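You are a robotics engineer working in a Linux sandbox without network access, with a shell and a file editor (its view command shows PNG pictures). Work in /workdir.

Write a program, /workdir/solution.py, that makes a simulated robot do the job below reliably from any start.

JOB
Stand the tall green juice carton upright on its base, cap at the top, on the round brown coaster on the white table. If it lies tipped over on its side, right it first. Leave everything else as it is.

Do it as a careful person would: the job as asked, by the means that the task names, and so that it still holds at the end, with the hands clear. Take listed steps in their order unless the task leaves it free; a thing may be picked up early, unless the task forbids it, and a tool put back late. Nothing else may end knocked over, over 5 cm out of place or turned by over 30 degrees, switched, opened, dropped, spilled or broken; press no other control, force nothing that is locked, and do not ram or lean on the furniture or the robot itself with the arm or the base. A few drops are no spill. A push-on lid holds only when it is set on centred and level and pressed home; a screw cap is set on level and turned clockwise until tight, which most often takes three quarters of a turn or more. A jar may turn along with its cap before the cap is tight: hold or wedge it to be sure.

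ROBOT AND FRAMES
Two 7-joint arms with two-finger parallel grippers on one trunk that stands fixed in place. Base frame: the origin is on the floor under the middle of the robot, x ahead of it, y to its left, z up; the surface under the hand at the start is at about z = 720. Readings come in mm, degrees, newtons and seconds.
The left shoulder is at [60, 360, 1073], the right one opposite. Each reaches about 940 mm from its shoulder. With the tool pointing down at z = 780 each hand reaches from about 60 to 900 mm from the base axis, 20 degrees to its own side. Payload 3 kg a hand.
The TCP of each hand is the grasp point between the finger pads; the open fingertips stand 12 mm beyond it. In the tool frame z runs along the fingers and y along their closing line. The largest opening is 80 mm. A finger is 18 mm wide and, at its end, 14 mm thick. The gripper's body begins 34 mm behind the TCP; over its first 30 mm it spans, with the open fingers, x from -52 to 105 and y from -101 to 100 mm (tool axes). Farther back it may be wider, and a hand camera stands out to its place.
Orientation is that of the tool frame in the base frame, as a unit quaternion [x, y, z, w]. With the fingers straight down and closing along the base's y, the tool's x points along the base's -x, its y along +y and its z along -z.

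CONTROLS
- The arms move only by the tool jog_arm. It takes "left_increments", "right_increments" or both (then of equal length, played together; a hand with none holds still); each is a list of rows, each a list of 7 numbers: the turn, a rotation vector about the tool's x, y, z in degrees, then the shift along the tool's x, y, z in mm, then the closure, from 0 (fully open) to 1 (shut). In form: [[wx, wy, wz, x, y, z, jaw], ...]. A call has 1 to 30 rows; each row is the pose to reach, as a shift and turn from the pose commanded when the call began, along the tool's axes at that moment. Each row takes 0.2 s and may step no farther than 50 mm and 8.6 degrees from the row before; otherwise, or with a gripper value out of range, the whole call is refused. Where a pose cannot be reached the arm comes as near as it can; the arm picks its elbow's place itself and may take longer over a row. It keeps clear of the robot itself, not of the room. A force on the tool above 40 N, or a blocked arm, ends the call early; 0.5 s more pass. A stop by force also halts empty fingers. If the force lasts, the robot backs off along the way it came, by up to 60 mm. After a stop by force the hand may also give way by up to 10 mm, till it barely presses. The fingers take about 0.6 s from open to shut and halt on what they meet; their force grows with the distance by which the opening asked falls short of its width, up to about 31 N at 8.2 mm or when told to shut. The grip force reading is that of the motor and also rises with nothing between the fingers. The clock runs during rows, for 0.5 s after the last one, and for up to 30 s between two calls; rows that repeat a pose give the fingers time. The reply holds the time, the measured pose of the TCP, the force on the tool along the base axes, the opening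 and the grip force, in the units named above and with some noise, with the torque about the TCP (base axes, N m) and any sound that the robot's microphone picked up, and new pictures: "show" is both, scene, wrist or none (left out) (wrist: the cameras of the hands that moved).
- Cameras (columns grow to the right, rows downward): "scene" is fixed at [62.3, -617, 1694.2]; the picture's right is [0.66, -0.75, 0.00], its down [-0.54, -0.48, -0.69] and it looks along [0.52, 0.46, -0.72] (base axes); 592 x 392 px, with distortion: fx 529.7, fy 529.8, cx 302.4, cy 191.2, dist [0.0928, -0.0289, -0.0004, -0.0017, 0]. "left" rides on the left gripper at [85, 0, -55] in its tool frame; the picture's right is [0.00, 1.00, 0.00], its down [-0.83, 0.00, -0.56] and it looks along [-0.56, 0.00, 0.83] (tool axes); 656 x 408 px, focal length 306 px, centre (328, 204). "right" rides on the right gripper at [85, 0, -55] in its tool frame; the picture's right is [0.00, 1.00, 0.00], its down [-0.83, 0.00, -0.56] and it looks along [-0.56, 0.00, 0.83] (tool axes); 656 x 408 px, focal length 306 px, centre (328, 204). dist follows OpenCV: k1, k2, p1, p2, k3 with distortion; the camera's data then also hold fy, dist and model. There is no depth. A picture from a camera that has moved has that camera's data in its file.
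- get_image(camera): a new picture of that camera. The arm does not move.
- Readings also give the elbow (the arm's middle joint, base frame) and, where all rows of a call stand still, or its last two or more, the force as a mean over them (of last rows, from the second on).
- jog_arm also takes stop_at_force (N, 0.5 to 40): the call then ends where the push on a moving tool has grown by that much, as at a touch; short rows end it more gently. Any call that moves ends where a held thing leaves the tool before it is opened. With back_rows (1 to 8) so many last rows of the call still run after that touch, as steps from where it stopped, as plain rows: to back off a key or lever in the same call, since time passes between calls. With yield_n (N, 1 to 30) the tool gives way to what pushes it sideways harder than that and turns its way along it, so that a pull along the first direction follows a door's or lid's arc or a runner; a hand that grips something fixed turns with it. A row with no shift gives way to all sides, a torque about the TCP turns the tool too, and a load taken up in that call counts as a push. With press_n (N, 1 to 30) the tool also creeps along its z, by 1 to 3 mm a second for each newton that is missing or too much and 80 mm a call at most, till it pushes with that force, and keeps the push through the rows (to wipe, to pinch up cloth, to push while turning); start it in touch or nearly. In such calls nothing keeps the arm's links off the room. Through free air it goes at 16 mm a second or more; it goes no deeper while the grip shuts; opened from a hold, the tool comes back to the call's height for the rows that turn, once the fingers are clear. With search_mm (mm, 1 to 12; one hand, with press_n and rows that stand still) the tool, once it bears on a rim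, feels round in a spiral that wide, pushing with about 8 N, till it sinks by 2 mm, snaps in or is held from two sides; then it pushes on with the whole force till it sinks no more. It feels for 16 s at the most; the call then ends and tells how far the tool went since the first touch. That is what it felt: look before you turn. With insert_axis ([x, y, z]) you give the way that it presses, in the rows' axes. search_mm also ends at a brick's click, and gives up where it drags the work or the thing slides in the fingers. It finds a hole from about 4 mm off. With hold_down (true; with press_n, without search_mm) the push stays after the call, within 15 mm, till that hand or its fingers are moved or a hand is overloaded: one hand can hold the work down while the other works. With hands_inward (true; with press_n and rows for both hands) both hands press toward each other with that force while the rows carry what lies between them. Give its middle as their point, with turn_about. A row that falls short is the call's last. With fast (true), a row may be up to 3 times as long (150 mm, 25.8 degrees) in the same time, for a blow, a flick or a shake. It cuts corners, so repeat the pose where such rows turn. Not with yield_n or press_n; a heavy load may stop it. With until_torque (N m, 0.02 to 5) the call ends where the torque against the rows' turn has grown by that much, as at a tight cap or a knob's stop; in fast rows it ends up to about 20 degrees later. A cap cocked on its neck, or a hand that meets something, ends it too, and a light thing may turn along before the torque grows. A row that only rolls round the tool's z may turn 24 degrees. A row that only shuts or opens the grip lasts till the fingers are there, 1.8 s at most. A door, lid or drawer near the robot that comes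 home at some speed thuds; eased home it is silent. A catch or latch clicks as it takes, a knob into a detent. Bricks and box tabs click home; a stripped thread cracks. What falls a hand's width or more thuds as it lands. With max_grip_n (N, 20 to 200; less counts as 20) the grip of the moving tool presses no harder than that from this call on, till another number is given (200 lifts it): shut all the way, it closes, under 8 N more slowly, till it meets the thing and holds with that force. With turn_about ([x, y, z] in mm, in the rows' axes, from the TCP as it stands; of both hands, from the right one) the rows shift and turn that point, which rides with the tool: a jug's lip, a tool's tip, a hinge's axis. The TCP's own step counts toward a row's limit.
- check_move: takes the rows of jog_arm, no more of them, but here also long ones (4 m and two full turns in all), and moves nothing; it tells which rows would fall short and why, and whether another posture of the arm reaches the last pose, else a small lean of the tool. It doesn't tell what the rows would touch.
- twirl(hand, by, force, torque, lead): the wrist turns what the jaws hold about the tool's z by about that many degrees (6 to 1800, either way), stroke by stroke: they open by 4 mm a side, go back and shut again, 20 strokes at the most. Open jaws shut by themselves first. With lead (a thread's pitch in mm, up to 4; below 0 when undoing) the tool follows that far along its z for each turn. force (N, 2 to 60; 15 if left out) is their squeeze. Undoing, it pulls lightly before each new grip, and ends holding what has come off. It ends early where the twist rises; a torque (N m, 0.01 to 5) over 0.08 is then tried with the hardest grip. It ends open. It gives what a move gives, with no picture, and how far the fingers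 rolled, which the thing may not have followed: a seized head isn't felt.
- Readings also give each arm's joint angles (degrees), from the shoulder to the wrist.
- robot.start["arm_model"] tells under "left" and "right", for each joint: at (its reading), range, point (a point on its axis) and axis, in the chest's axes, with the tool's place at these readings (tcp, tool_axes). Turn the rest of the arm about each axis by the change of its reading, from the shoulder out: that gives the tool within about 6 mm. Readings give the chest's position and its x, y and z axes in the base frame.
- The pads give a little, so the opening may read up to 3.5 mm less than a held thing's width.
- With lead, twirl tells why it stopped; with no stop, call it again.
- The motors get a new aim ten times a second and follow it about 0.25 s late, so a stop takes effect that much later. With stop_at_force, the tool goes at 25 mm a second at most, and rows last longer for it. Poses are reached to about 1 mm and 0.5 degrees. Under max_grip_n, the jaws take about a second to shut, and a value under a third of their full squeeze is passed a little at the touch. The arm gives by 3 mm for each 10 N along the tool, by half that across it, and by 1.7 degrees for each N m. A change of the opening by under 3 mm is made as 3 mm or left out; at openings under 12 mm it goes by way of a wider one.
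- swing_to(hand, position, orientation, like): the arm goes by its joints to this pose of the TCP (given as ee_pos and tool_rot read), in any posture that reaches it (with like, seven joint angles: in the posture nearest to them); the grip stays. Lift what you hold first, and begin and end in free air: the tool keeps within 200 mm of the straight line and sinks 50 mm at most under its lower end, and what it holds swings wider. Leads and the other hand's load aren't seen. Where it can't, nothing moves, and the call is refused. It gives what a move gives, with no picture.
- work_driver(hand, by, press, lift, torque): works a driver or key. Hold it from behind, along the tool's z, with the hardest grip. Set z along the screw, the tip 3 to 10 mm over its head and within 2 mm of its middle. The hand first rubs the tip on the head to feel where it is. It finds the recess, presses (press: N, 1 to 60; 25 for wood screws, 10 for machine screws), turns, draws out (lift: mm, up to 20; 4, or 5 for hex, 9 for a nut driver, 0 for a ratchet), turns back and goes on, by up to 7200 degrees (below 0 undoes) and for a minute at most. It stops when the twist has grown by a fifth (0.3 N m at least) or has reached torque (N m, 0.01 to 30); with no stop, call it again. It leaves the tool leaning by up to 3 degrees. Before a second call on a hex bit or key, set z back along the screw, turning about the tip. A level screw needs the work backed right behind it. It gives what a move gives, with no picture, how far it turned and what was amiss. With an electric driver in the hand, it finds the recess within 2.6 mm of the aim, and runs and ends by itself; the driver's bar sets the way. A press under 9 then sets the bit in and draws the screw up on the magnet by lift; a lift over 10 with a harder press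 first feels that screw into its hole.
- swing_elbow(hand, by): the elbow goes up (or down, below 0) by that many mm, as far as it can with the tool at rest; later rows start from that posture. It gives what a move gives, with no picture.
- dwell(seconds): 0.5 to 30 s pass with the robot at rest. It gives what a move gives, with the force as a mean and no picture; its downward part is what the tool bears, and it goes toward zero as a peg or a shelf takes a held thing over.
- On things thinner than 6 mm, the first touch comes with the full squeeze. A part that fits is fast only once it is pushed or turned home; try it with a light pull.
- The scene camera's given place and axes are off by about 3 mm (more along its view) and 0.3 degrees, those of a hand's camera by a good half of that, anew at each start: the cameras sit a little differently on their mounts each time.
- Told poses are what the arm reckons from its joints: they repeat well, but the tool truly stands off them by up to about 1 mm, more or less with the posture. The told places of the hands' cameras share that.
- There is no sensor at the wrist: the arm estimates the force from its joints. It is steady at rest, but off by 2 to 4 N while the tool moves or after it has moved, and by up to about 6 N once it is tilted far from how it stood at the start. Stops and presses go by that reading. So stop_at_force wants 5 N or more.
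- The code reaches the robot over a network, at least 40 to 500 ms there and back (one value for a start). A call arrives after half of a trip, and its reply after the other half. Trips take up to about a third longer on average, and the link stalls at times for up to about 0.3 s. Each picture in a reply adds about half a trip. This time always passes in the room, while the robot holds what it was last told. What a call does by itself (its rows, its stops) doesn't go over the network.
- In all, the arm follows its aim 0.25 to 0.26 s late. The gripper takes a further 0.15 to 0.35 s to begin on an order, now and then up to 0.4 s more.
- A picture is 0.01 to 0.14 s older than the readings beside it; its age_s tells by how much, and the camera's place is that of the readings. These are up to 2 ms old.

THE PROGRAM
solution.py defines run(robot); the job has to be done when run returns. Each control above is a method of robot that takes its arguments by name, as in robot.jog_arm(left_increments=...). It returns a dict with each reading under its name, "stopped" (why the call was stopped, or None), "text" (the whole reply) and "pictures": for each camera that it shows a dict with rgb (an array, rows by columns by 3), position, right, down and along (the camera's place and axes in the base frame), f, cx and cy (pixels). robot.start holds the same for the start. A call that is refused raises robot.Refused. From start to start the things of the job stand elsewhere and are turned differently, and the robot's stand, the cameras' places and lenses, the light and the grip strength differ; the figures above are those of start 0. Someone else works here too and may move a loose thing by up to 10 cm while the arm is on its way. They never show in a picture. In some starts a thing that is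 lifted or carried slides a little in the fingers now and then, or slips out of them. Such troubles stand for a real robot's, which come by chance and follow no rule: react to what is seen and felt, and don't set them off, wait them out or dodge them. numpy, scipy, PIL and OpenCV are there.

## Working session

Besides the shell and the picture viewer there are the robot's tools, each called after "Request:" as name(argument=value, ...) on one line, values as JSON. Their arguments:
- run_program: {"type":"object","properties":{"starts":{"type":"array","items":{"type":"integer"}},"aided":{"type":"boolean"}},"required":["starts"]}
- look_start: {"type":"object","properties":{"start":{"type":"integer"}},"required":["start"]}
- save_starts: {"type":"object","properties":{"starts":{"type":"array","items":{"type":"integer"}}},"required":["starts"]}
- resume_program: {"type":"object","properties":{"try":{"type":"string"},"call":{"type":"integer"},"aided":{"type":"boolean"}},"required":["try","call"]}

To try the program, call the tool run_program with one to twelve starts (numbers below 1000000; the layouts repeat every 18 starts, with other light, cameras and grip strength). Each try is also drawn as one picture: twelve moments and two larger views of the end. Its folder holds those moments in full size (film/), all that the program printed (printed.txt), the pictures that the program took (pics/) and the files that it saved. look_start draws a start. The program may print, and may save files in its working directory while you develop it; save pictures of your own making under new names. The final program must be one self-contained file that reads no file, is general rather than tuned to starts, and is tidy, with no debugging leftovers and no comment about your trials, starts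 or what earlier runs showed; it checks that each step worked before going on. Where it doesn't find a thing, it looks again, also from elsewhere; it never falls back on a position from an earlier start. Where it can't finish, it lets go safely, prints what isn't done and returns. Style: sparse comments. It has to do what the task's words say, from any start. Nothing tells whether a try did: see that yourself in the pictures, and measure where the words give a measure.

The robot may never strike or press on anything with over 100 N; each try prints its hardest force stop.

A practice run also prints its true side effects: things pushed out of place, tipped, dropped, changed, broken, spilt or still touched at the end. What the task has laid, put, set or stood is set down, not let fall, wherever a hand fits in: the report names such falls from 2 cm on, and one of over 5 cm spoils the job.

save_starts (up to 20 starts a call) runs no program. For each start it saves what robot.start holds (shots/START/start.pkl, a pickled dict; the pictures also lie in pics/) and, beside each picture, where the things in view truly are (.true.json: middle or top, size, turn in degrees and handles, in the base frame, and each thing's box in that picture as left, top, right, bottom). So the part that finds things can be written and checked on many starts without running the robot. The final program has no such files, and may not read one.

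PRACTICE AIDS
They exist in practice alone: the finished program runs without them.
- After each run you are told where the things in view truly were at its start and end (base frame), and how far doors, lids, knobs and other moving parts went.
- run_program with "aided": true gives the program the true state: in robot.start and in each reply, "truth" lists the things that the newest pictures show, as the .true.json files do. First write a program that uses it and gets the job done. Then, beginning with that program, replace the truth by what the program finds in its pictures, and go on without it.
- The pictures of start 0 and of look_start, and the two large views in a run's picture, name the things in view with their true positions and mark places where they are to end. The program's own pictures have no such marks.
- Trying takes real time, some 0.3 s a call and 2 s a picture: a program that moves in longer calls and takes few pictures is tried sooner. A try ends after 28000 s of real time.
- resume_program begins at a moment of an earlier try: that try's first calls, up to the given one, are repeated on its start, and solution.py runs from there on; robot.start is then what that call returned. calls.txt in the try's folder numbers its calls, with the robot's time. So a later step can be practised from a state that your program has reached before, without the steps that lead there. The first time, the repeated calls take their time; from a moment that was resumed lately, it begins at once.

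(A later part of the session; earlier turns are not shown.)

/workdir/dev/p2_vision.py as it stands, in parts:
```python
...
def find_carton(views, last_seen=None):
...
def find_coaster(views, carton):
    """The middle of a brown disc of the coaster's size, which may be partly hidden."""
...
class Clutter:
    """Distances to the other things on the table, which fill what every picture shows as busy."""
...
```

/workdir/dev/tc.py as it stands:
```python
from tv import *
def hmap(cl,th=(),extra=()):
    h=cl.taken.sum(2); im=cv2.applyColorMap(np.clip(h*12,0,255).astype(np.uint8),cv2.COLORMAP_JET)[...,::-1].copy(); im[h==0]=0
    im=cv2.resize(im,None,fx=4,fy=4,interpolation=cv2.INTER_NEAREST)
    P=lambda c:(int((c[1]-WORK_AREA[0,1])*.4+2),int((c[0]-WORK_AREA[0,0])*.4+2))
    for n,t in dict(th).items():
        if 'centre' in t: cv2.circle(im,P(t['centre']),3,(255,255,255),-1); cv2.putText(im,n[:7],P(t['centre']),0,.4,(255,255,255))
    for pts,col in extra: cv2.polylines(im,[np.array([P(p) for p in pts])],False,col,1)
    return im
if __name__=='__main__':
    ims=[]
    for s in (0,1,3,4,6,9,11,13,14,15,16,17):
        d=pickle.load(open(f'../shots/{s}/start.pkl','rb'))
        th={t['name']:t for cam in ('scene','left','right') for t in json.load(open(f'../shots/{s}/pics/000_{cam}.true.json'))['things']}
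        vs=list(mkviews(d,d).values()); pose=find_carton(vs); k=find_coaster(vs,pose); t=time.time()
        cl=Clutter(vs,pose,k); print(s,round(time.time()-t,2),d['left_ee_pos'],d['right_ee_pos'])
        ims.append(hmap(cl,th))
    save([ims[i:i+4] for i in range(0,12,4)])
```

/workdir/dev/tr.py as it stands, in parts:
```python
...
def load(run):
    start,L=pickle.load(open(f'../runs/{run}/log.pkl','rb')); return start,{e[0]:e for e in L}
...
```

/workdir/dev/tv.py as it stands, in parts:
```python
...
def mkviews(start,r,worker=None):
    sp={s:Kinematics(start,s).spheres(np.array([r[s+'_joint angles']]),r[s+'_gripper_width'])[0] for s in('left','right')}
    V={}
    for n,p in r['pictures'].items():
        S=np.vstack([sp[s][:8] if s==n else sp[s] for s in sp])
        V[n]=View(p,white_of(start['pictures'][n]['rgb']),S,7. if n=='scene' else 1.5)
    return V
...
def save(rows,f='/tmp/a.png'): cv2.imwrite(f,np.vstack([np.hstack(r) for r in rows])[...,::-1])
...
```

```bash
cd /workdir/runs; grep -v '^  #' 008_start3/txt.txt | cut -c1-170; echo; grep -v '^  #' 008_start16/txt.txt | grep -v TRACK | cut -c1-170
```

```text
SURVEY [ 755.4 -121.4  754.3] [  -1. -100.   -0.] (91, 11) ERR [-4.6 -1.9  0.3] 0.4 true [ 760.  -119.5  754. ] [   0. -100.    0.] coaster [ 638. -190.] [641.0, -192.0, 
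PLAN right d4.0 s12.5 lean0.0 cam 1.0 cost 1.3 [ 551.4 -140. ] head -90.0 -75.0
TRACK [ 761.8 -120.2  755.3] roll [-0.4  1.4] (69, 7) off -1.4 ERR [ 1.8 -0.7  1.3] 1.4 true [ 760.  -119.5  754. ] [   0. -100.    0.]
TRACK [ 761.8 -118.3  755.8] roll [-0.5  0.3] (52, 4) off -1.4 ERR [1.8 1.2 1.8] 0.3 true [ 760.  -119.5  754. ] [   0. -100.    0.]
TRACK [ 761.6 -118.   755.6] roll [-0.5 -0.2] (30, 2) off -1.4 ERR [1.6 1.5 1.6] 0.3 true [ 760.  -119.5  754. ] [   0. -100.    0.]
HOLD [ 762. -118.  -90.    0.   30.] d5.3 s13.4 lean-1.4 (31, 2) True [ 644. -190.] ERR [-0.3  1.8  1.2] 1.0 true [ 761.  -119.5  754. ] [   0. -100.    0.]
HOLD [ 762. -118.  -90.    0.   30.] d5.7 s12.9 lean-0.8 (32, 1) True [ 642. -190.] ERR [-0.5  1.7  0.1] 0.3 true [ 762.  -119.5  784. ] [   0. -100.   -1.]
HOLD [ 692. -125.  -90.    0.   30.] d5.6 s12.6 lean-1.3 (40, 1) True [ 644. -190.] ERR [-0.5  1.7  0.1] 0.3 true [ 692.  -127.5  784. ] [   0. -100.   -1.]
HOLD [ 621. -133.  -90.    0.   30.] d6.4 s12.2 lean-0.8 (31, 0) True [ 642. -188.] ERR [ 0.1  0.2 -0.5] 0.2 true [ 621.  -133.5  783. ] [  -1. -100.    1.]
HOLD [ 551. -140.  -90.    0.   30.] d6.9 s11.5 lean-0.2 (30, 2) True [ 642. -190.] ERR [-0.1 -0.9 -0.6] 0.7 true [ 552.  -140.5  784. ] [   0. -100.    0.]
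HOLD [ 551. -140.  -75.    0.   30.] d7.3 s10.3 lean0.1 (33, 10) True [ 642. -190.] ERR [ 0.5 -1.7 -1.5] 0.8 true [ 550.6 -138.7  785. ] [ 25. -97.  -1.]
HOLD [ 551. -140.  -75.   30.   30.] d8.7 s15.6 lean16.5 (28, 2) True [ 642. -190.] ERR [ 0.  -2.1 -4.3] 1.1 true [ 552.  -139.2  833.1] [ 18. -68.  71.]
SURVEY [ 550.  -143.   751.5] [ 24. -97.  -1.] (97, 11) ERR [-1.6 -1.4 -2.5] 0.9 true [ 551.6 -141.7  754. ] [ 25. -97.   0.] coaster [ 640. -192.] [641.0, -192.0, 723.0]
PLAN right d4.0 s12.5 lean0.0 cam 1.0 cost 2.0 [ 726.6 -142. ] head -76.0 -61.0
TRACK [ 553.  -142.3  753.9] roll [-2.6 -0.5] (68, 9) off 0.6 ERR [ 1.4 -0.6 -0.1] 0.3 true [ 551.6 -141.7  754. ] [ 25. -97.   0.]
TRACK [ 552.8 -141.2  754.9] roll [-2.9 -0.8] (46, 12) off 0.6 ERR [1.2 0.4 0.9] 0.2 true [ 551.6 -141.7  754. ] [ 25. -97.   0.]
TRACK [ 552.5 -141.1  755.1] roll [-0.9 -0.4] (30, 6) off 0.6 ERR [0.9 0.5 1.1] 1.2 true [ 551.6 -141.7  754. ] [ 25. -97.   0.]
HOLD [ 553. -141.  -76.    0.   30.] d4.4 s11.6 lean-0.1 (29, 7) True [ 644. -190.] ERR [-0.1  0.2  0.4] 0.3 true [ 552.6 -141.7  754. ] [ 25. -97.   0.]
HOLD [ 553. -141.  -76.    0.   30.] d9.5 s10.6 lean0.9 (34, 7) True [ 644. -190.] ERR [-0.4 -1.4 -1. ] 1.0 true [ 553.7 -141.7  780. ] [ 24. -97.   0.]
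HOLD [ 611. -141.  -76.    0.   30.] d9.2 s10.5 lean0.8 (31, 6) True [ 642. -188.] ERR [ 0.  -1.6 -1.1] 0.8 true [ 610.7 -139.7  786.1] [ 23. -97.  -2.]
HOLD [ 669. -142.  -76.    0.   30.] d8.7 s11.5 lean0.2 (29, 0) False [ 642. -188.] ERR [ 0.3  0.  -0.4] 0.5 true [ 667.7 -140.7  784.1] [ 24. -97.  -2.]
HOLD [ 727. -142.  -76.    0.   30.] d13.9 s12.0 lean0.1 (32, 3) True [ 642. -190.] ERR [-0.   0.2 -0.1] 0.2 true [ 726.7 -141.7  779. ] [ 24. -97.   0.]
  !! MOVED coaster [643.0, -192.0, 723.0] [564.0, -136.0, 723.0]
SURVEY [ 724.7 -142.3  752.3] [ 23. -97.  -1.] (108, 5) ERR [-2.  -0.7 -1.7] 0.6 true [ 726.7 -141.7  754. ] [ 24. -97.   0.] coaster [ 562. -134.] [564.0, -136.0, 723.0]
PLAN right d5.0 s12.5 lean10.0 cam -1.0 cost 2.1 [ 562. -134.] head -77.0 103.0
TRACK [ 726.7 -139.7  756.3] roll [ 0.1 -1.3] (76, 2) off 2.6 ERR [0.  2.  2.3] 1.3 true [ 726.7 -141.7  754. ] [ 24. -97.   0.]
TRACK [ 726.8 -139.9  757. ] roll [-0.4 -1.1] (51, 1) off 2.6 ERR [0.1 1.8 3. ] 1.0 true [ 726.7 -141.7  754. ] [ 24. -97.   0.]
TRACK [ 727.1 -140.2  756.2] roll [ 0.1 -0.8] (37, 1) off 2.6 ERR [0.4 1.5 2.2] 0.9 true [ 726.7 -141.7  754. ] [ 24. -97.   0.]
HOLD [ 727. -140.  -77.    0.   30.] d8.2 s11.2 lean9.7 (35, 0) True [ 566. -134.] ERR [-0.6  0.5  0.1] 1.1 true [ 727.7 -141.7  754. ] [ 24. -97.   0.]
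HOLD [ 727. -140.  -77.    0.   30.] d8.5 s11.5 lean9.6 (34, 1) True [ 564. -134.] ERR [-0.2  0.8 -0.2] 0.9 true [ 727.7 -141.7  783. ] [ 24. -97.  -1.]
SURVEY [ 681.2 -140.3  753.3] [ 20. -98.  -1.] (119, 2) ERR [-1.7  1.3 -0.7] 0.7 true [ 682.9 -141.6  754. ] [ 20. -98.   0.] coaster [ 562. -134.] [564.0, -136.0, 723.0]
PLAN right d5.0 s12.5 lean10.0 cam -1.0 cost 1.7 [ 562. -134.] head -78.0 102.0
TRACK [ 682.4 -138.8  756.8] roll [ 0.4 -1.5] (104, 0) off 2.4 ERR [-0.5  2.8  2.8] 1.6 true [ 682.9 -141.6  754. ] [ 20. -98.   0.]
TRACK [ 682.5 -139.1  757.3] roll [ 0.2 -0.9] (78, 1) off 2.4 ERR [-0.4  2.5  3.3] 1.0 true [ 682.9 -141.6  754. ] [ 20. -98.   0.]
TRACK [ 682.7 -139.7  756.3] roll [ 0.6 -0.6] (54, 2) off 2.4 ERR [-0.2  1.9  2.3] 0.9 true [ 682.9 -141.6  754. ] [ 20. -98.   0.]
HOLD [ 683. -140.  -78.    0.   30.] d8.6 s10.1 lean10.3 (52, 2) True [ 566. -134.] ERR [-0.2  0.5 -0.2] 0.9 true [ 682.8 -141.6  754. ] [ 21. -98.   0.]
HOLD [ 683. -140.  -78.    0.   30.] d8.7 s10.0 lean10.3 (52, 1) True [ 566. -134.] ERR [-0.9  0.5 -0.7] 0.9 true [ 683.9 -141.6  784. ] [ 20. -98.   0.]
HOLD [ 622. -137.  -78.    0.   30.] d9.0 s9.5 lean10.0 (32, 1) True [ 566. -134.] ERR [-0.5 -0.2 -0.8] 1.0 true [ 622.9 -137.6  785. ] [ 20. -98.   1.]
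HOLD [ 562. -134.  -78.    0.   30.] d8.7 s9.2 lean10.7 (30, 1) True [ 564. -134.] ERR [-0.4 -0.8 -0.9] 0.3 true [ 562.8 -133.6  784.9] [ 21. -98.   2.]
HOLD [ 562. -134.  -18.    0.   30.] d8.6 s7.4 lean10.3 (50, 5) True [ 566. -134.] ERR [ 2.5 -0.4 -0.6] 0.5 true [ 560.8 -134.3  785. ] [ 95. -31.   0.]
HOLD [ 562. -134.   42.    0.   30.] d8.4 s8.4 lean10.0 (38, 6) True [ 568. -134.] ERR [ 1.5  1.4 -0.1] 1.0 true [ 559.9 -135.6  783.9] [75. 66.  2.]
HOLD [ 562. -134.  102.    0.   30.] d12.3 s12.0 lean9.6 (25, 6) True [ 564. -132.] ERR [ 0.3 -1.4 -0.8] 1.3 true [ 562.1 -136.4  780.9] [-20.  98.   2.]
HOLD [ 562. -134.  102.   30.   30.] d13.0 s16.6 lean11.0 (32, 6) True [ 564. -134.] ERR [ 0.9 -4.3 -5.1] 2.0 true [ 562.  -132.5  837. ] [-18.  82.  55.]
HOLD [ 562. -134.  102.   60.   30.] d9.3 s19.3 lean14.5 (30, 3) True [ 566. -134.] ERR [ 0.8 -4.6 -6.5] 1.3 true [ 561.5 -132.5  869.1] [-10.  46.  88.]
HOLD [ 562. -134.  102.   90.   30.] d10.2 s14.4 lean13.4 (47, 4) True [ 566. -134.] ERR [ 0.4 -1.  -3.7] 0.4 true [ 562.  -133.1  869.5] [  1.   2. 100.]
HOLD [ 566. -134.  102.   90.   20.] d9.9 s14.5 lean13.6 (48, 3) True [ 566. -134.] ERR [ 0.1 -1.2 -3.7] 0.2 true [ 566.  -133.   854.5] [  0.   0. 100.]
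HOLD [ 566. -134.  102.   90.   20.] d10.1 s14.4 lean13.3 (40, 6) True [ 566. -134.] ERR [ 0.3 -0.5 -2.7] 0.1 true [ 566.  -133.   836.5] [  0.   0. 100.]
SURVEY [ 566.  -137.3  832.8] [  1.  -0. 100.] (53, 12) ERR [ 0.  -4.3 -3.7] 0.3 true [ 566.  -133.   836.5] [  0.   0. 100.] coaster [ 566. -134.] [564.0, -135.0, 723.0]

SURVEY [706.8 -71.8 755.3] [  -1. -100.    0.] (141, 8) ERR [-3.2 -2.3  1.3] 0.6 true [710.  -69.5 754. ] [   0. -100.    0.] coaster [ 488. -122.] [491.0, -121.0, 723.0]
PLAN right d4.0 s12.5 lean0.0 cam 1.0 cost 2.4 [538.  -35.4] head -91.0 -91.0
HOLD [712. -66. -91.   0.  30.] d6.3 s11.1 lean0.2 (25, 1) True [ 494. -116.] ERR [-0.   2.5  0.6] 0.3 true [712.  -69.5 754. ] [   0. -100.    0.]
HOLD [712. -66. -91.   0.  30.] d6.7 s11.1 lean0.5 (27, 1) True [ 494. -116.] ERR [-0.6  2.9  0.1] 0.6 true [713.  -69.5 784. ] [   0. -100.    0.]
HOLD [654. -56. -91.   0.  30.] d14.6 s10.2 lean-4.2 (36, 14) True [ 492. -118.] ERR [-0.4  2.2 -0.9] 1.8 true [655.  -57.5 777.6] [ -1. -99. -11.]
SURVEY [655.5 -57.9 752.5] [  -1. -100.   -1.] (139, 13) ERR [ 1.5  0.6 -1.5] 0.5 true [654.  -58.5 754. ] [  -1. -100.    0.] coaster [ 494. -118.] [491.0, -121.0, 723.0
PLAN left d5.0 s12.5 lean10.0 cam -1.0 cost 1.3 [ 494. -118.] head -91.0 -121.0
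HOLD [655. -64. -91.   0.  30.] d7.1 s13.5 lean10.1 (33, 7) True [ 494. -122.] ERR [-0.3 -4.3  0.6] 1.1 true [655.1 -58.5 754. ] [  -2. -100.    0.]
HOLD [655. -64. -91.   0.  30.] d7.5 s13.7 lean10.7 (31, 12) True [ 492. -122.] ERR [-0.8 -3.5  0.1] 0.5 true [656.1 -59.5 784. ] [  -2. -100.    0.]
SURVEY [618.  -74.8 754.1] [  -8. -100.    1.] (103, 10) ERR [-1.4 -4.3  0.1] 0.3 true [619.4 -70.5 754. ] [  -8. -100.    0.] coaster [ 492. -122.] [491.0, -121.0, 723.0
PLAN left d5.0 s12.5 lean10.0 cam -1.0 cost 0.8 [492. -22.] head -94.0 -109.0
HOLD [619. -76. -94.   0.  30.] d7.6 s14.1 lean9.5 (30, 1) True [ 494. -122.] ERR [-0.3 -4.5  0.5] 1.2 true [619.4 -70.5 754. ] [  -7. -100.    0.]
SURVEY [630.7 -76.3 753.8] [  -3. -100.    0.] (99, 27) ERR [-0.5 -3.8 -0.2] 0.5 true [631.1 -72.5 754. ] [  -3. -100.    0.] coaster [ 494. -122.] [491.0, -121.0, 723.0]
PLAN left d5.0 s12.5 lean10.0 cam -1.0 cost 0.7 [544.  -35.4] head -92.0 -107.0
HOLD [631. -77. -92.   0.  30.] d8.1 s13.4 lean10.3 (30, 12) True [ 494. -124.] ERR [-0.1 -4.2  0.4] 1.1 true [631.1 -72.5 754. ] [  -3. -100.    0.]
HOLD [631. -77. -92.   0.  30.] d27.0 s14.9 lean14.8 (37, 7) True [ 494. -122.] ERR [-0.2 -4.2  1.2] 0.7 true [632.2 -72.5 762.6] [  -3. -100.    8.]
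SURVEY [632.2 -75.3 753.9] [  -5. -100.    1.] (112, 12) ERR [-0.  -4.8 -0.1] 0.7 true [632.2 -70.5 754. ] [  -4. -100.    0.] coaster [ 494. -122.] [491.0, -121.0, 723.0
PLAN left d5.0 s12.5 lean10.0 cam -1.0 cost 0.7 [494. -22.] head -93.0 -108.0
HOLD [632. -76. -93.   0.  30.] d7.8 s14.0 lean10.0 (30, 10) True [ 494. -124.] ERR [-0.2 -3.9  0.6] 1.0 true [632.1 -70.5 754. ] [  -3. -100.    0.]
SURVEY [638.4 -77.  754.6] [   0. -100.   -0.] (107, 23) ERR [-0.6 -4.5  0.6] 0.3 true [639.  -72.5 754. ] [   0. -100.    0.] coaster [ 494. -122.] [491.0, -121.0, 723.0
PLAN left d5.0 s12.5 lean10.0 cam -1.0 cost 0.8 [494. -22.] head -90.0 -105.0
HOLD [639. -78. -90.   0.  30.] d7.8 s14.1 lean9.9 (31, 10) True [ 494. -124.] ERR [-0.3 -4.8  0.6] 1.1 true [640.  -72.5 754. ] [   0. -100.    0.]
HOLD [639. -78. -90.   0.  30.] d9.0 s14.4 lean10.1 (33, 10) True [ 494. -122.] ERR [-0.8 -4.2  0.1] 0.8 true [641.  -72.5 783. ] [   0. -100.    0.]
HOLD [567. -50. -90.   0.  30.] d8.4 s14.9 lean10.2 (30, 2) True [ 492. -122.] ERR [-0.5 -3.5  1.3] 1.0 true [567.  -45.5 782.9] [   0. -100.    2.]
HOLD [494. -22. -90.   0.  30.] d9.1 s17.2 lean10.0 (29, 1) True [ 494. -124.] ERR [-0.6 -1.5  0.8] 1.2 true [495.  -18.5 782.9] [   0. -100.    2.]
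HOLD [ 494.  -22. -105.    0.   30.] d10.2 s20.9 lean9.1 (28, 0) True [ 494. -124.] ERR [ 0.1  2.9 -0.4] 1.8 true [494.3 -21.7 783.9] [-24. -97.   2.]
HOLD [ 494.  -22. -105.   30.   30.] d8.5 s33.1 lean18.2 (26, 8) True [ 494. -124.] ERR [ 2.4 10.2 -7.7] 1.2 true [494.1 -24.9 834.5] [-20. -74.  64.]
HOLD [ 494.  -22. -105.   60.   30.] d7.1 s20.4 lean19.6 (30, 1) True [ 494. -124.] ERR [-0.4  1.6  1. ] 0.3 true [492.7 -28.5 874.2] [-12. -46.  88.]
HOLD [ 494.  -22. -105.   90.   30.] d7.6 s24.0 lean19.1 (37, 9) True [ 494. -124.] ERR [ 0.3  0.5 -3.9] 0.3 true [494.  -23.  860.5] [  0.   0. 100.]
HOLD [ 494.  -72. -105.   90.   30.] d7.8 s20.5 lean18.3 (45, 10) True [ 494. -124.] ERR [ 0.   1.1 -0.9] 1.2 true [493.  -73.  865.5] [  0.   0. 100.]
HOLD [ 494. -122. -105.   90.   30.] d7.6 s21.2 lean18.9 (65, 11) True [ 494. -124.] ERR [ 0.   1.2 -1. ] 0.6 true [ 494.  -123.1  861.5] [  1.   3. 100.]
HOLD [ 494. -124. -105.   90.   20.] d7.5 s21.4 lean18.6 (64, 12) True [ 494. -124.] ERR [-0.3  1.7 -0.7] 0.9 true [ 495.  -126.   851.5] [  0.   1. 100.]
HOLD [ 494. -124. -105.   90.   20.] d6.9 s21.7 lean18.9 (64, 10) True [ 494. -124.] ERR [-0.4  2.  -0.8] 0.1 true [ 495.  -126.   836.5] [  0.   0. 100.]
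SURVEY [ 497.  -121.8  834.8] [  0.   1. 100.] (98, 12) ERR [ 2.   4.2 -1.7] 0.6 true [ 495.  -126.   836.5] [  0.   0. 100.] coaster [ 494. -124.] [491.0, -121.0, 723.0]
```

```bash
cd /workdir/runs; sed -n '8,75p' 008_start16/txt.txt | grep -v 'TRACK\|check:' | sed 's/ q \[[^]]*\]//' | cut -c1-150; head -c 600 008_start16/calls.txt
```

```text
  #8 t26 r jog_a11 [713. -78. 761.] w 80.0 F [-0.8, -0.5, -0.2] 
  #10 t30 r jog_a4 [712. -78. 761.] w 65.5 F [-2.9, 0.7, -0.9] 
HOLD [712. -66. -91.   0.  30.] d6.3 s11.1 lean0.2 (25, 1) True [ 494. -116.] ERR [-0.   2.5  0.6] 0.3 true [712.  -69.5 754. ] [   0. -100.    0.]
  #12 t33 r jog_a5 [712. -78. 791.] w 65.5 F [-1.3, -0.3, -10.6] 
HOLD [712. -66. -91.   0.  30.] d6.7 s11.1 lean0.5 (27, 1) True [ 494. -116.] ERR [-0.6  2.9  0.1] 0.6 true [713.  -69.5 784. ] [   0. -100.    0.]
  #14 t37 r jog_a9 [655. -67. 791.] w 65.5 F [-1.5, -0.4, -8.8] 
HOLD [654. -56. -91.   0.  30.] d14.6 s10.2 lean-4.2 (36, 14) True [ 492. -118.] ERR [-0.4  2.2 -0.9] 1.8 true [655.  -57.5 777.6] [ -1. -99. -11.]
  #16 t40 r jog_a4 [654. -67. 790.] w 65.5 F [-1.1, -1.2, -9.9] 
  #17 t46 r jog_a24 [654. -67. 768.] w 65.5 F [-1.9, -1.0, -6.1] 
  #18 t47 r jog_a1 [654. -67. 768.] w 65.5 F [-1.5, -0.4, -5.0] 
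  #19 t48 r jog_a1 [654. -67. 768.] w 65.5 F [-1.9, -0.6, -2.0] 
  #20 t50 r jog_a4 [654. -67. 768.] w 79.6 F [-2.1, -0.2, -0.6] 
  #21 t52 r jog_a8 [654. -68. 861.] w 79.6 F [-1.3, -1.7, -3.2] 
  #22 t54 r jog_a3 [652. -68. 963.] w 79.6 F [-1.9, -0.6, -1.3] 
  #23 t56 r jog_a4 [652. -68. 962.] w 79.6 F [-2.2, -0.7, -1.9] 
  #24 t61 r jog_a24 [ 570. -352. 1090.] w 79.6 F [-2.3, 0.4, -1.4] 
SURVEY [655.5 -57.9 752.5] [  -1. -100.   -1.] (139, 13) ERR [ 1.5  0.6 -1.5] 0.5 true [654.  -58.5 754. ] [  -1. -100.    0.] coaster [ 494. -118.] [
  #26 t70 r jog_a16 [ 458. -324. 1111.] w 79.6 F [-0.5, -0.8, -1.5] 
PLAN left d5.0 s12.5 lean10.0 cam -1.0 cost 1.3 [ 494. -118.] head -91.0 -121.0
  #28 t73 l jog_a9 [654. -71. 898.] w 80.0 F [-1.0, 0.6, -1.5] 
  #30 t78 l jog_a7 [655. -75. 815.] w 80.0 F [-1.0, 0.0, -1.0] 
  #32 t83 l jog_a11 [655. -76. 762.] w 80.0 F [0.1, -0.3, 0.5] 
  #34 t86 l jog_a4 [654. -76. 762.] w 65.9 F [-0.2, 0.6, 0.5] 
HOLD [655. -64. -91.   0.  30.] d7.1 s13.5 lean10.1 (33, 7) True [ 494. -122.] ERR [-0.3 -4.3  0.6] 1.1 true [655.1 -58.5 754. ] [  -2. -100.    0.]
  #36 t90 l jog_a5 [655. -76. 792.] w 65.5 F [-1.3, 0.2, -8.2] 
HOLD [655. -64. -91.   0.  30.] d7.5 s13.7 lean10.7 (31, 12) True [ 492. -122.] ERR [-0.8 -3.5  0.1] 0.5 true [656.1 -59.5 784. ] [  -2. -100.    0.]
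  #38 t94 l jog_a9 [613. -94. 798.] w 44.9 F [2.3, -0.7, 1.7] stopped in row 8 (left hand): the held thing left the tool; the commanded pose is now th
  #39 t95 l jog_a4 [609. -95. 801.] w 12.5 F [-1.6, 0.5, 2.4] stopped in row 1 (left hand): the held thing left the tool; the commanded pose is now th
  #40 t98 l jog_a8 [ 609. -111.  894.] w 0.0 F [-1.0, -0.4, -0.4] 
  #41 t99 l jog_a3 [ 607. -119.  994.] w 0.0 F [-1.2, 0.6, -0.4] 
  #42 t101 l jog_a4 [ 607. -119.  994.] w 79.6 F [-1.0, 0.8, -0.1] 
  #43 t106 l jog_a23 [ 582.  169. 1089.] w 79.6 F [-1.6, 1.1, 0.1] 
SURVEY [618.  -74.8 754.1] [  -8. -100.    1.] (103, 10) ERR [-1.4 -4.3  0.1] 0.3 true [619.4 -70.5 754. ] [  -8. -100.    0.] coaster [ 492. -122.] [
  #45 t113 r jog_a1 [ 456. -327. 1111.] w 79.6 F [0.3, -1.5, 0.1] 
PLAN left d5.0 s12.5 lean10.0 cam -1.0 cost 0.8 [492. -22.] head -94.0 -109.0
  #47 t117 l jog_a18 [618. -87. 899.] w 79.6 F [-1.8, 1.5, 0.5] 
  #49 t123 l jog_a7 [617. -85. 816.] w 79.6 F [-2.3, 0.1, -0.1] 
  #51 t127 l jog_a11 [618. -89. 762.] w 79.6 F [-1.1, -0.4, 0.1] 
  #53 t131 l jog_a4 [618. -89. 762.] w 65.9 F [-1.1, -1.0, 0.2] 
HOLD [619. -76. -94.   0.  30.] d7.6 s14.1 lean9.5 (30, 1) True [ 494. -122.] ERR [-0.3 -4.5  0.5] 1.2 true [619.4 -70.5 754. ] [  -7. -100.    0.]
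  #55 t136 l jog_a5 [619. -90. 800.] w 38.2 F [-4.8, 3.1, 5.4] stopped in row 5 (left hand): the held thing left the tool; the commanded pose is now t
  #56 t137 l jog_a4 [619. -91. 801.] w 9.0 F [-0.9, 0.0, 2.8] stopped in row 1 (left hand): the held thing left the tool; the commanded pose is now th
  #57 t139 l jog_a8 [ 614. -108.  894.] w 0.0 F [-1.8, 0.3, -1.0] 
  #58 t141 l jog_a3 [ 613. -115.  993.] w 0.0 F [-2.4, 1.5, -1.1] 
  #59 t143 l jog_a4 [ 614. -114.  994.] w 80.0 F [-2.6, 1.8, -1.2] 
  #60 t148 l jog_a23 [ 583.  169. 1090.] w 80.0 F [-2.2, -1.5, 0.6] 
SURVEY [630.7 -76.3 753.8] [  -3. -100.    0.] (99, 27) ERR [-0.5 -3.8 -0.2] 0.5 true [631.1 -72.5 754. ] [  -3. -100.    0.] coaster [ 494. -122.] [4
PLAN left d5.0 s12.5 lean10.0 cam -1.0 cost 0.7 [544.  -35.4] head -92.0 -107.0
  #63 t157 l jog_a18 [627. -88. 899.] w 80.0 F [-1.2, -0.9, -0.4] 
  #65 t163 l jog_a7 [630. -86. 816.] w 80.0 F [-1.5, 0.1, 2.1] 
  #67 t167 l jog_a11 [630. -90. 762.] w 80.0 F [-2.6, 1.4, 0.6] 
  #69 t171 l jog_a4 [630. -90. 762.] w 65.9 F [-2.2, 1.3, 0.7] 
HOLD [631. -77. -92.   0.  30.] d8.1 s13.4 lean10.3 (30, 12) True [ 494. -124.] ERR [-0.1 -4.2  0.4] 1.1 true [631.1 -72.5 754. ] [  -3. -100.    0.]
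  #71 t175 l jog_a5 [631. -90. 792.] w 65.1 F [-1.5, 0.4, -9.5] 
1 0.9 s jog_arm
2 11.1 s jog_arm
3 11.3 s check_move
4 15.7 s jog_arm
5 16.8 s jog_arm
6 21.4 s jog_arm
7 22.4 s jog_arm
8 25.9 s jog_arm
9 27.1 s jog_arm
10 29.7 s jog_arm
11 30.8 s jog_arm
12 33.1 s jog_arm
13 34.2 s jog_arm
14 37.3 s jog_arm
15 38.4 s jog_arm
16 40.5 s jog_arm
17 46.0 s jog_arm
18 47.0 s jog_arm
19 47.9 s jog_arm
20 50.0 s jog_arm
21 52.4 s jog_arm
22 54.1 s jog_arm
23 55.6 s jog_arm
24 61.2 s jog_arm
25 62.1 s jog_arm
26 69.7 s jog_arm
27 70.0 s check_move
28 72.8 s jog_arm
29 73.8 s jog_arm
30 78.2 s jog_arm
31 79.1 s jog_arm
32 82.6 s jog_arm
33 83.6 s jog_arm
34 86.4 s 
```

```bash
cd /workdir/runs; for s in 0 2 5; do grep 'HOLD\|PLAN' 008_start$s/txt.txt | cut -c1-112; done
```

```text
PLAN right d4.0 s12.5 lean0.0 cam 1.0 cost 2.3 [602.  14.] head -90.0 -30.0
HOLD [811. -65. -90.   0.  30.] d6.6 s11.8 lean-0.3 (38, 1) True [602.  18.] ERR [ 0.5  2.8 -1. ] 0.9 true [809.
HOLD [811. -65. -90.   0.  30.] d7.1 s11.0 lean0.7 (40, 1) True [602.  18.] ERR [ 0.1  2.  -2.3] 0.7 true [811. 
HOLD [741. -39. -90.   0.  30.] d7.1 s10.9 lean0.3 (31, 1) True [602.  18.] ERR [ 0.2  2.3 -1.8] 0.2 true [741. 
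HOLD [672. -12. -90.   0.  30.] d6.8 s10.6 lean0.2 (38, 10) True [604.  18.] ERR [ 0.   2.1 -1.2] 0.2 true [672.
HOLD [602.  14. -90.   0.  30.] d6.3 s10.5 lean0.2 (19, 10) True [602.  18.] ERR [ 0.   1.9 -1.4] 0.1 true [602.
HOLD [602.  14. -30.   0.  30.] d6.8 s10.0 lean-0.1 (46, 6) False [602.  18.] ERR [-0.9  0.6 -1.4] 0.1 true [603
HOLD [602.  14. -30.  30.  30.] d6.5 s11.7 lean0.2 (37, 7) True [602.  18.] ERR [-1.1  0.9 -2.6] 0.6 true [601.9
HOLD [602.  14. -30.  60.  30.] d6.0 s11.5 lean0.7 (48, 1) True [602.  18.] ERR [-0.   0.5 -2.3] 1.2 true [601.7
HOLD [602.  14. -30.  90.  30.] d5.8 s6.3 lean1.9 (43, 4) True [602.  16.] ERR [ 0.7 -0.2  2.3] 0.5 true [601.  
HOLD [602.  16. -30.  90.  20.] d5.4 s9.2 lean1.6 (45, 0) True [602.  18.] ERR [ 0.5  0.4 -0.1] 0.5 true [601.  
HOLD [602.  16. -30.  90.  20.] d5.4 s9.4 lean1.8 (45, 0) True [604.  18.] ERR [ 0.8 -0.2 -1.1] 0.2 true [601.  
PLAN right d4.0 s12.5 lean0.0 cam 1.0 cost 1.2 [547.  -87.3] head -90.0 -60.0
HOLD [ 710. -119.  -90.    0.   30.] d5.6 s11.6 lean-1.0 (29, 2) True [570. -44.] ERR [-0.   0.4 -0.7] 0.9 true 
HOLD [ 710. -119.  -90.    0.   30.] d5.5 s12.0 lean-1.0 (28, 2) True [570. -44.] ERR [-0.7  0.5 -0.2] 1.2 true 
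HOLD [ 656. -108.  -90.    0.   30.] d5.7 s11.7 lean0.5 (24, 9) True [572. -44.] ERR [ 0.2  1.1 -0.9] 0.9 true [
HOLD [601. -98. -90.   0.  30.] d4.7 s12.0 lean0.0 (29, 10) False [572. -44.] ERR [ 0.1  0.9 -0.1] 1.0 true [601
HOLD [547. -87. -90.   0.  30.] d5.4 s11.4 lean0.4 (26, 13) True [570. -44.] ERR [ 0.3  0.3 -0.6] 0.6 true [547.
HOLD [547. -87. -60.   0.  30.] d5.4 s11.7 lean1.0 (39, 13) True [570. -44.] ERR [-0.4  0.4 -0.4] 0.7 true [547.
HOLD [547. -87. -60.  30.  30.] d5.3 s11.4 lean0.4 (38, 13) True [570. -44.] ERR [ 0.2  0.1 -1.1] 0.9 true [546.
HOLD [547. -87. -60.  60.  30.] d4.6 s11.6 lean0.2 (36, 10) True [570. -44.] ERR [ 0.2  0.6 -0.4] 1.3 true [546.
HOLD [547. -87. -60.  90.  30.] d4.5 s8.0 lean0.6 (39, 6) True [570. -44.] ERR [ 0.1 -0.3  3. ] 0.7 true [547.1 
HOLD [572. -44. -60.  90.  30.] d4.8 s7.6 lean0.7 (43, 5) True [568. -42.] ERR [-0.3 -0.   3.4] 0.6 true [572.  
HOLD [568. -42. -60.  90.  20.] d4.6 s8.1 lean0.4 (41, 5) True [570. -44.] ERR [-0.3  0.1  2.6] 0.8 true [568.  
HOLD [568. -42. -60.  90.  20.] d4.6 s9.8 lean0.3 (39, 4) True [568. -42.] ERR [ 0.2 -0.1  0.7] 0.7 true [568.  
PLAN right d4.0 s12.5 lean0.0 cam 1.0 cost 2.0 [638. -54.] head -91.0 -61.0
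HOLD [761. -66. -91.   0.  30.] d6.8 s11.5 lean0.5 (32, 0) True [638.   0.] ERR [-0.1  2.9  0.6] 0.2 true [760. 
HOLD [761. -66. -91.   0.  30.] d6.9 s12.2 lean-0.1 (32, 1) True [638.   0.] ERR [-0.2  3.9 -0.8] 13.8 true [760
HOLD [699. -60. -91.   0.  30.] d6.5 s11.7 lean-0.2 (48, 1) True [640.   0.] ERR [ 2.7  3.9 -0.2] 29.9 true [696
HOLD [638. -54. -91.   0.  30.] d6.3 s12.4 lean-0.4 (32, 1) False [640.   0.] ERR [ 3.4  5.5 -0.3] 45.1 true [63
HOLD [638. -54. -61.   0.  30.] d7.7 s10.0 lean0.7 (30, 11) True [638.  -2.] ERR [ 0.1  2.1 -2.1] 17.2 true [639
HOLD [638. -54. -61.  30.  30.] d7.3 s10.6 lean-0.1 (32, 6) True [638.  -2.] ERR [-0.2  1.7 -6.8] 56.5 true [637
HOLD [638. -54. -61.  60.  30.] d6.8 s9.5 lean-0.5 (26, 5) True [638.  -2.] ERR [-0.4  1.1 -1.3] 0.4 true [638.7
HOLD [638. -54. -61.  90.  30.] d6.8 s9.7 lean-0.3 (32, 3) False [638.  -2.] ERR [-0.4 -0.4 -1.5] 0.4 true [638.
HOLD [638.  -4. -61.  90.  30.] d6.9 s9.7 lean-0.3 (33, 0) False [638.  -2.] ERR [-0.6  0.2 -2.5] 0.6 true [638.
HOLD [638.  -2. -61.  90.  20.] d6.9 s9.6 lean-0.2 (34, 2) False [638.  -2.] ERR [-0.7 -0.1 -1.7] 0.5 true [639.
HOLD [638.  -2. -61.  90.  20.] d6.9 s9.8 lean-0.4 (33, 1) False [638.  -2.] ERR [-0.6 -0.  -2.4] 0.7 true [639.
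HOLD [638.  -2. -61.  90.  20.] d7.2 s9.6 lean-0.3 (34, 1) False [638.  -2.] ERR [-0.4 -0.2 -2.6] 0.4 true [638.
HOLD [638.  -2. -61.  90.  20.] d6.9 s9.4 lean-0.4 (34, 1) False [638.  -2.] ERR [-0.4  0.1 -2.5] 0.3 true [638.
HOLD [638.  -2. -61.  90.  20.] d7.0 s9.9 lean-0.5 (35, 2) False [638.  -2.] ERR [ 0.   0.1 -2.5] 0.6 true [638.
```

```bash
cd /workdir/dev; cat tr.py; sed -n 1,40p tv.py; cat > tcl.py <<'E'
from tc import *
import glob
ims=[]
for a in sys.argv[1:]:
    d,L=pickle.load(open(glob.glob(f'../runs/{a}*/log.pkl')[0] if not a.endswith('/') else f'../runs/{a}log.pkl','rb'))
    for tag,r,_,th,offs in L:
        if 'scene' in r['pictures']:
            vs=list(mkviews(d,r).values()); pose=find_carton(vs); k=find_coaster(vs,pose)
            if pose is None or k is None: print(tag,'none'); continue
            cl=Clutter(vs,pose,k); im=hmap(cl,th); cv2.putText(im,f'{a} {tag}',(5,12),0,.45,(255,255,0)); ims.append(im)
while len(ims)%4: ims.append(ims[0]*0)
save([ims[i:i+4] for i in range(0,min(12,len(ims)),4)])
E
python3 tcl.py 008_start1/ 008_start3/
```

```text
from tv import *
def load(run):
    start,L=pickle.load(open(f'../runs/{run}/log.pkl','rb')); return start,{e[0]:e for e in L}
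def views_of(start,e):
    r=e[1]; V=mkviews(start,r)
    for s,o in zip(('left','right'),e[4]): V[s].origin+=o*Rotation.from_quat(r[s+'_tool_rot']).as_matrix()[:,1]
    return V
def truth(e):
    th=e[3]; c=np.array(th['juice carton']['centre']); a=unit(np.array(th['lid']['centre'])-c); return c-5.5*a,a
if __name__=='__main__':
    ims=[]
    for a in sys.argv[1:]:
        run,n,*cams=a.split(':'); start,L=load(run); n=min(L,key=lambda k:abs(k-int(n))); V=views_of(start,L[n])
        print(run,n,list(L))
        ims+=[draw(V[c],None) for c in cams or V]
    while len(ims)%3: ims.append(ims[0]*0)
    save([ims[i:i+3] for i in range(0,len(ims),3)])
import pickle,glob,json,sys,time
src=''.join(open(f).read() for f in sorted(glob.glob('p[1-4]_*.py')))
exec(src)
np.set_printoptions(suppress=True,precision=1,linewidth=200)
def mkviews(start,r,worker=None):
    sp={s:Kinematics(start,s).spheres(np.array([r[s+'_joint angles']]),r[s+'_gripper_width'])[0] for s in('left','right')}
    V={}
    for n,p in r['pictures'].items():
        S=np.vstack([sp[s][:8] if s==n else sp[s] for s in sp])
        V[n]=View(p,white_of(start['pictures'][n]['rgb']),S,7. if n=='scene' else 1.5)
    return V
def draw(v,pose,k=None):
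    im=np.clip((np.exp(v.colour)-6)*1.3,0,255).astype(np.uint8)
    im[v.blocked<1e4]//=2
    if pose is not None:
        P,o,off,su=match_outline(v,pose,4)
        for u,f,q in zip(v.project(P)[0],off,su): cv2.circle(im,tuple(int(x) for x in u.round()),1,(255,0,0) if abs(f)>2.5 or q==0 else (0,255,255) if q==1 else (255,255,0),-1)
        u=v.project((pose.p+125*pose.R[:,2]))[0]; cv2.circle(im,tuple(int(x) for x in u.round()),4,(255,255,0),1)
    if k is not None:
        for u in v.project(k+np.array([bearing(a)*50 for a in range(0,360,15)]))[0]: cv2.circle(im,tuple(int(x) for x in u.round()),1,(255,0,255),-1)
    return cv2.resize(im,(656,408))
def maps(v): return cv2.resize((np.dstack([np.maximum(v.red,v.brown*.6),np.maximum(v.green,v.brown*.4),v.blocked<1e4])*[255,255,90]).astype(np.uint8),(656,408))
def save(rows,f='/tmp/a.png'): cv2.imwrite(f,np.vstack([np.hstack(r) for r in rows])[...,::-1])
def err(pose,c,lid):
    if pose is None: return 'NONE'
    a=unit(np.array(lid)-c); e=pose.p+5.5*pose.R[:,2]-c
    n=max([s*pose.R[:,i] for i in(0,1) for s in(1,-1)],key=lambda v:v[2])
    return f'{e} ang {np.degrees(np.arccos(np.clip(a@pose.R[:,2],-1,1))):.1f} roll {np.degrees(np.arctan2(np.cross(n,a)[2],n[2])) if abs(a[2])<.5 else 0:.1f}'
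if __name__=='__main__':
    rows=[]
    for s in sorted(int(x.split('/')[-1]) for x in glob.glob('../shots/*')):
        d=pickle.load(open(f'../shots/{s}/start.pkl','rb'))
        th={t['name']:t for cam in ('scene','left','right') for t in json.load(open(f'../shots/{s}/pics/000_{cam}.true.json'))['things']}
        t=time.time(); V=mkviews(d,d); vs=list(V.values())
        pose=find_carton(vs); k=find_coaster(vs,pose); t=time.time()-t
        f=pose and fit_carton(vs,pose,RESTING)
        c=np.array(th['juice carton']['centre'])
        print(s,err(pose,c,th['lid']['centre'] if 'lid' in th else c+[0,-115,0]),f and f[1:],f and round(cap_evidence(vs,f.pose),1),'coaster',None if k is None else (k-th['coaster']['centre'])[:2],'%.1fs'%t)
        if str(s) in sys.argv[1:]: rows+=[[draw(v,pose,k) for v in vs],[maps(v) for v in vs]]
    if rows: save(rows)
```

View /tmp/a.png

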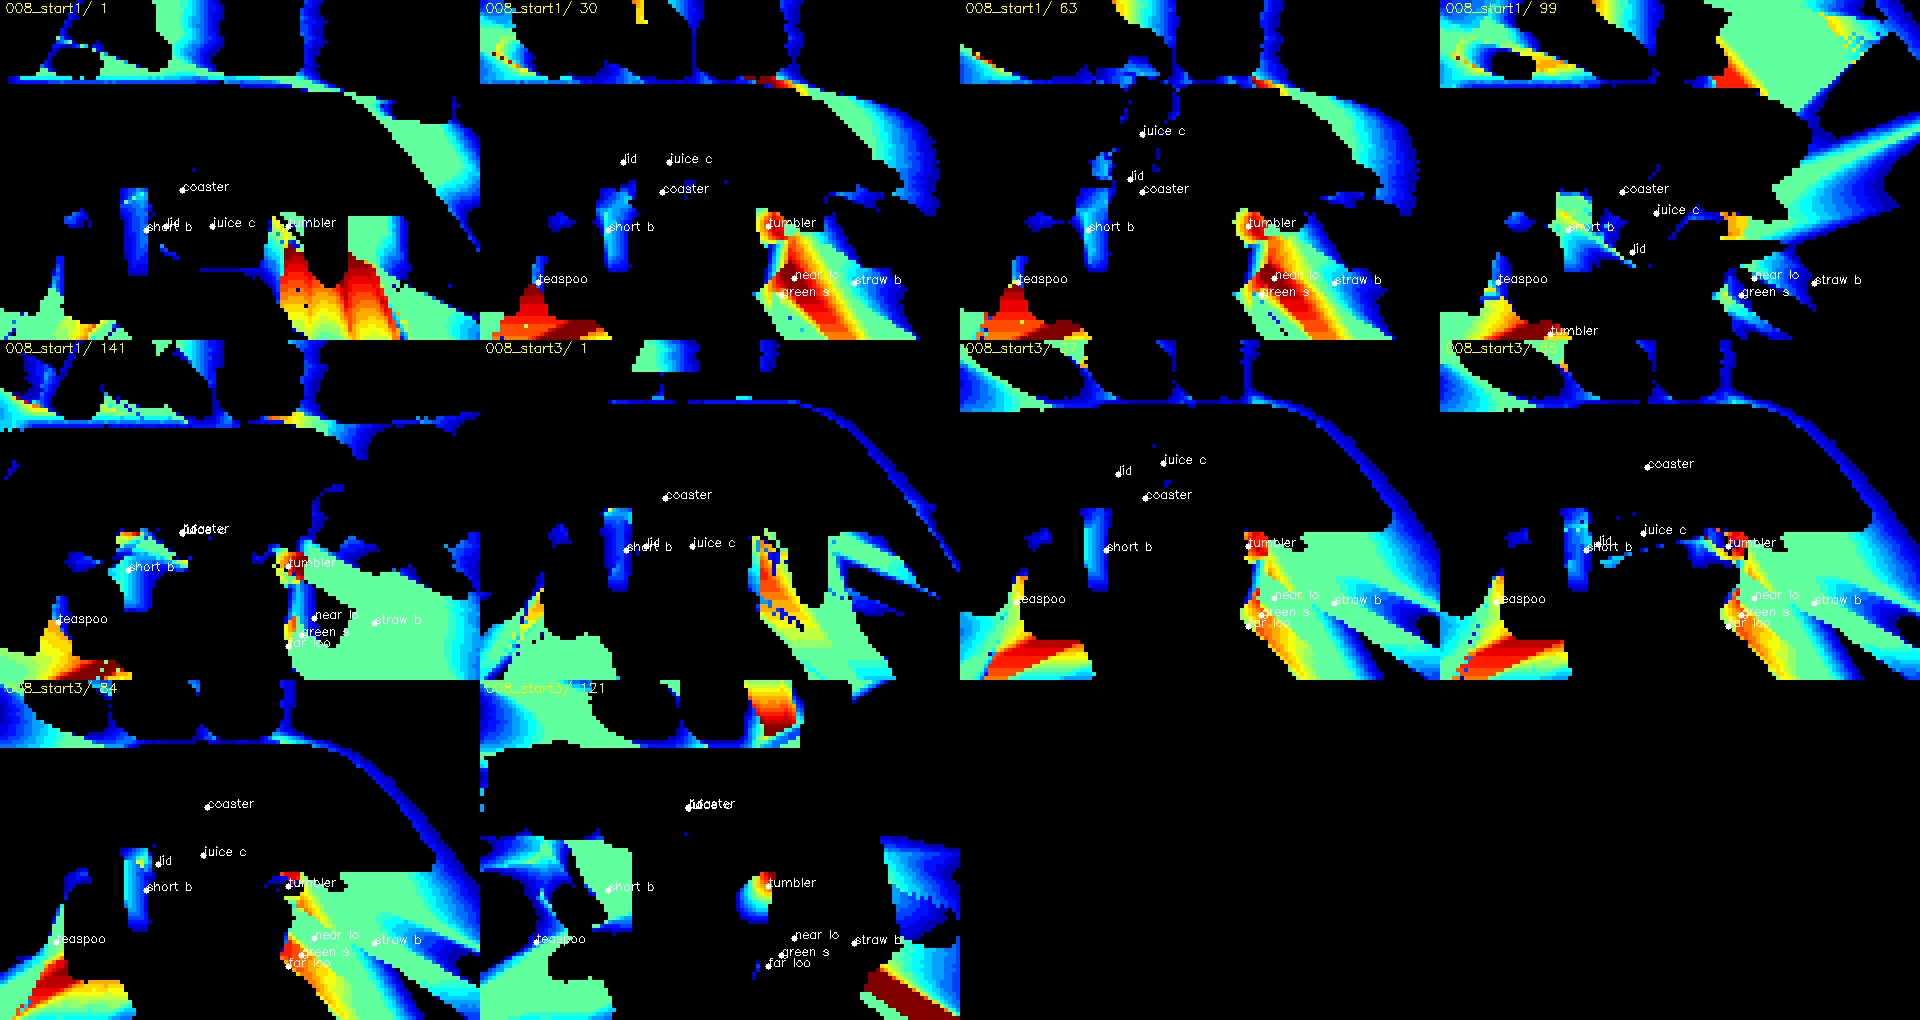

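```bash
cd /workdir/dev; python3 tr.py 008_start1:63 008_start3:37 | cut -c1-60
```

```text
008_start1 63 [1, 5, 7, 9, 11, 13, 15, 17, 30, 34, 36, 38, 4
008_start3 37 [1, 5, 7, 9, 11, 13, 15, 17, 19, 21, 23, 37, 4
```

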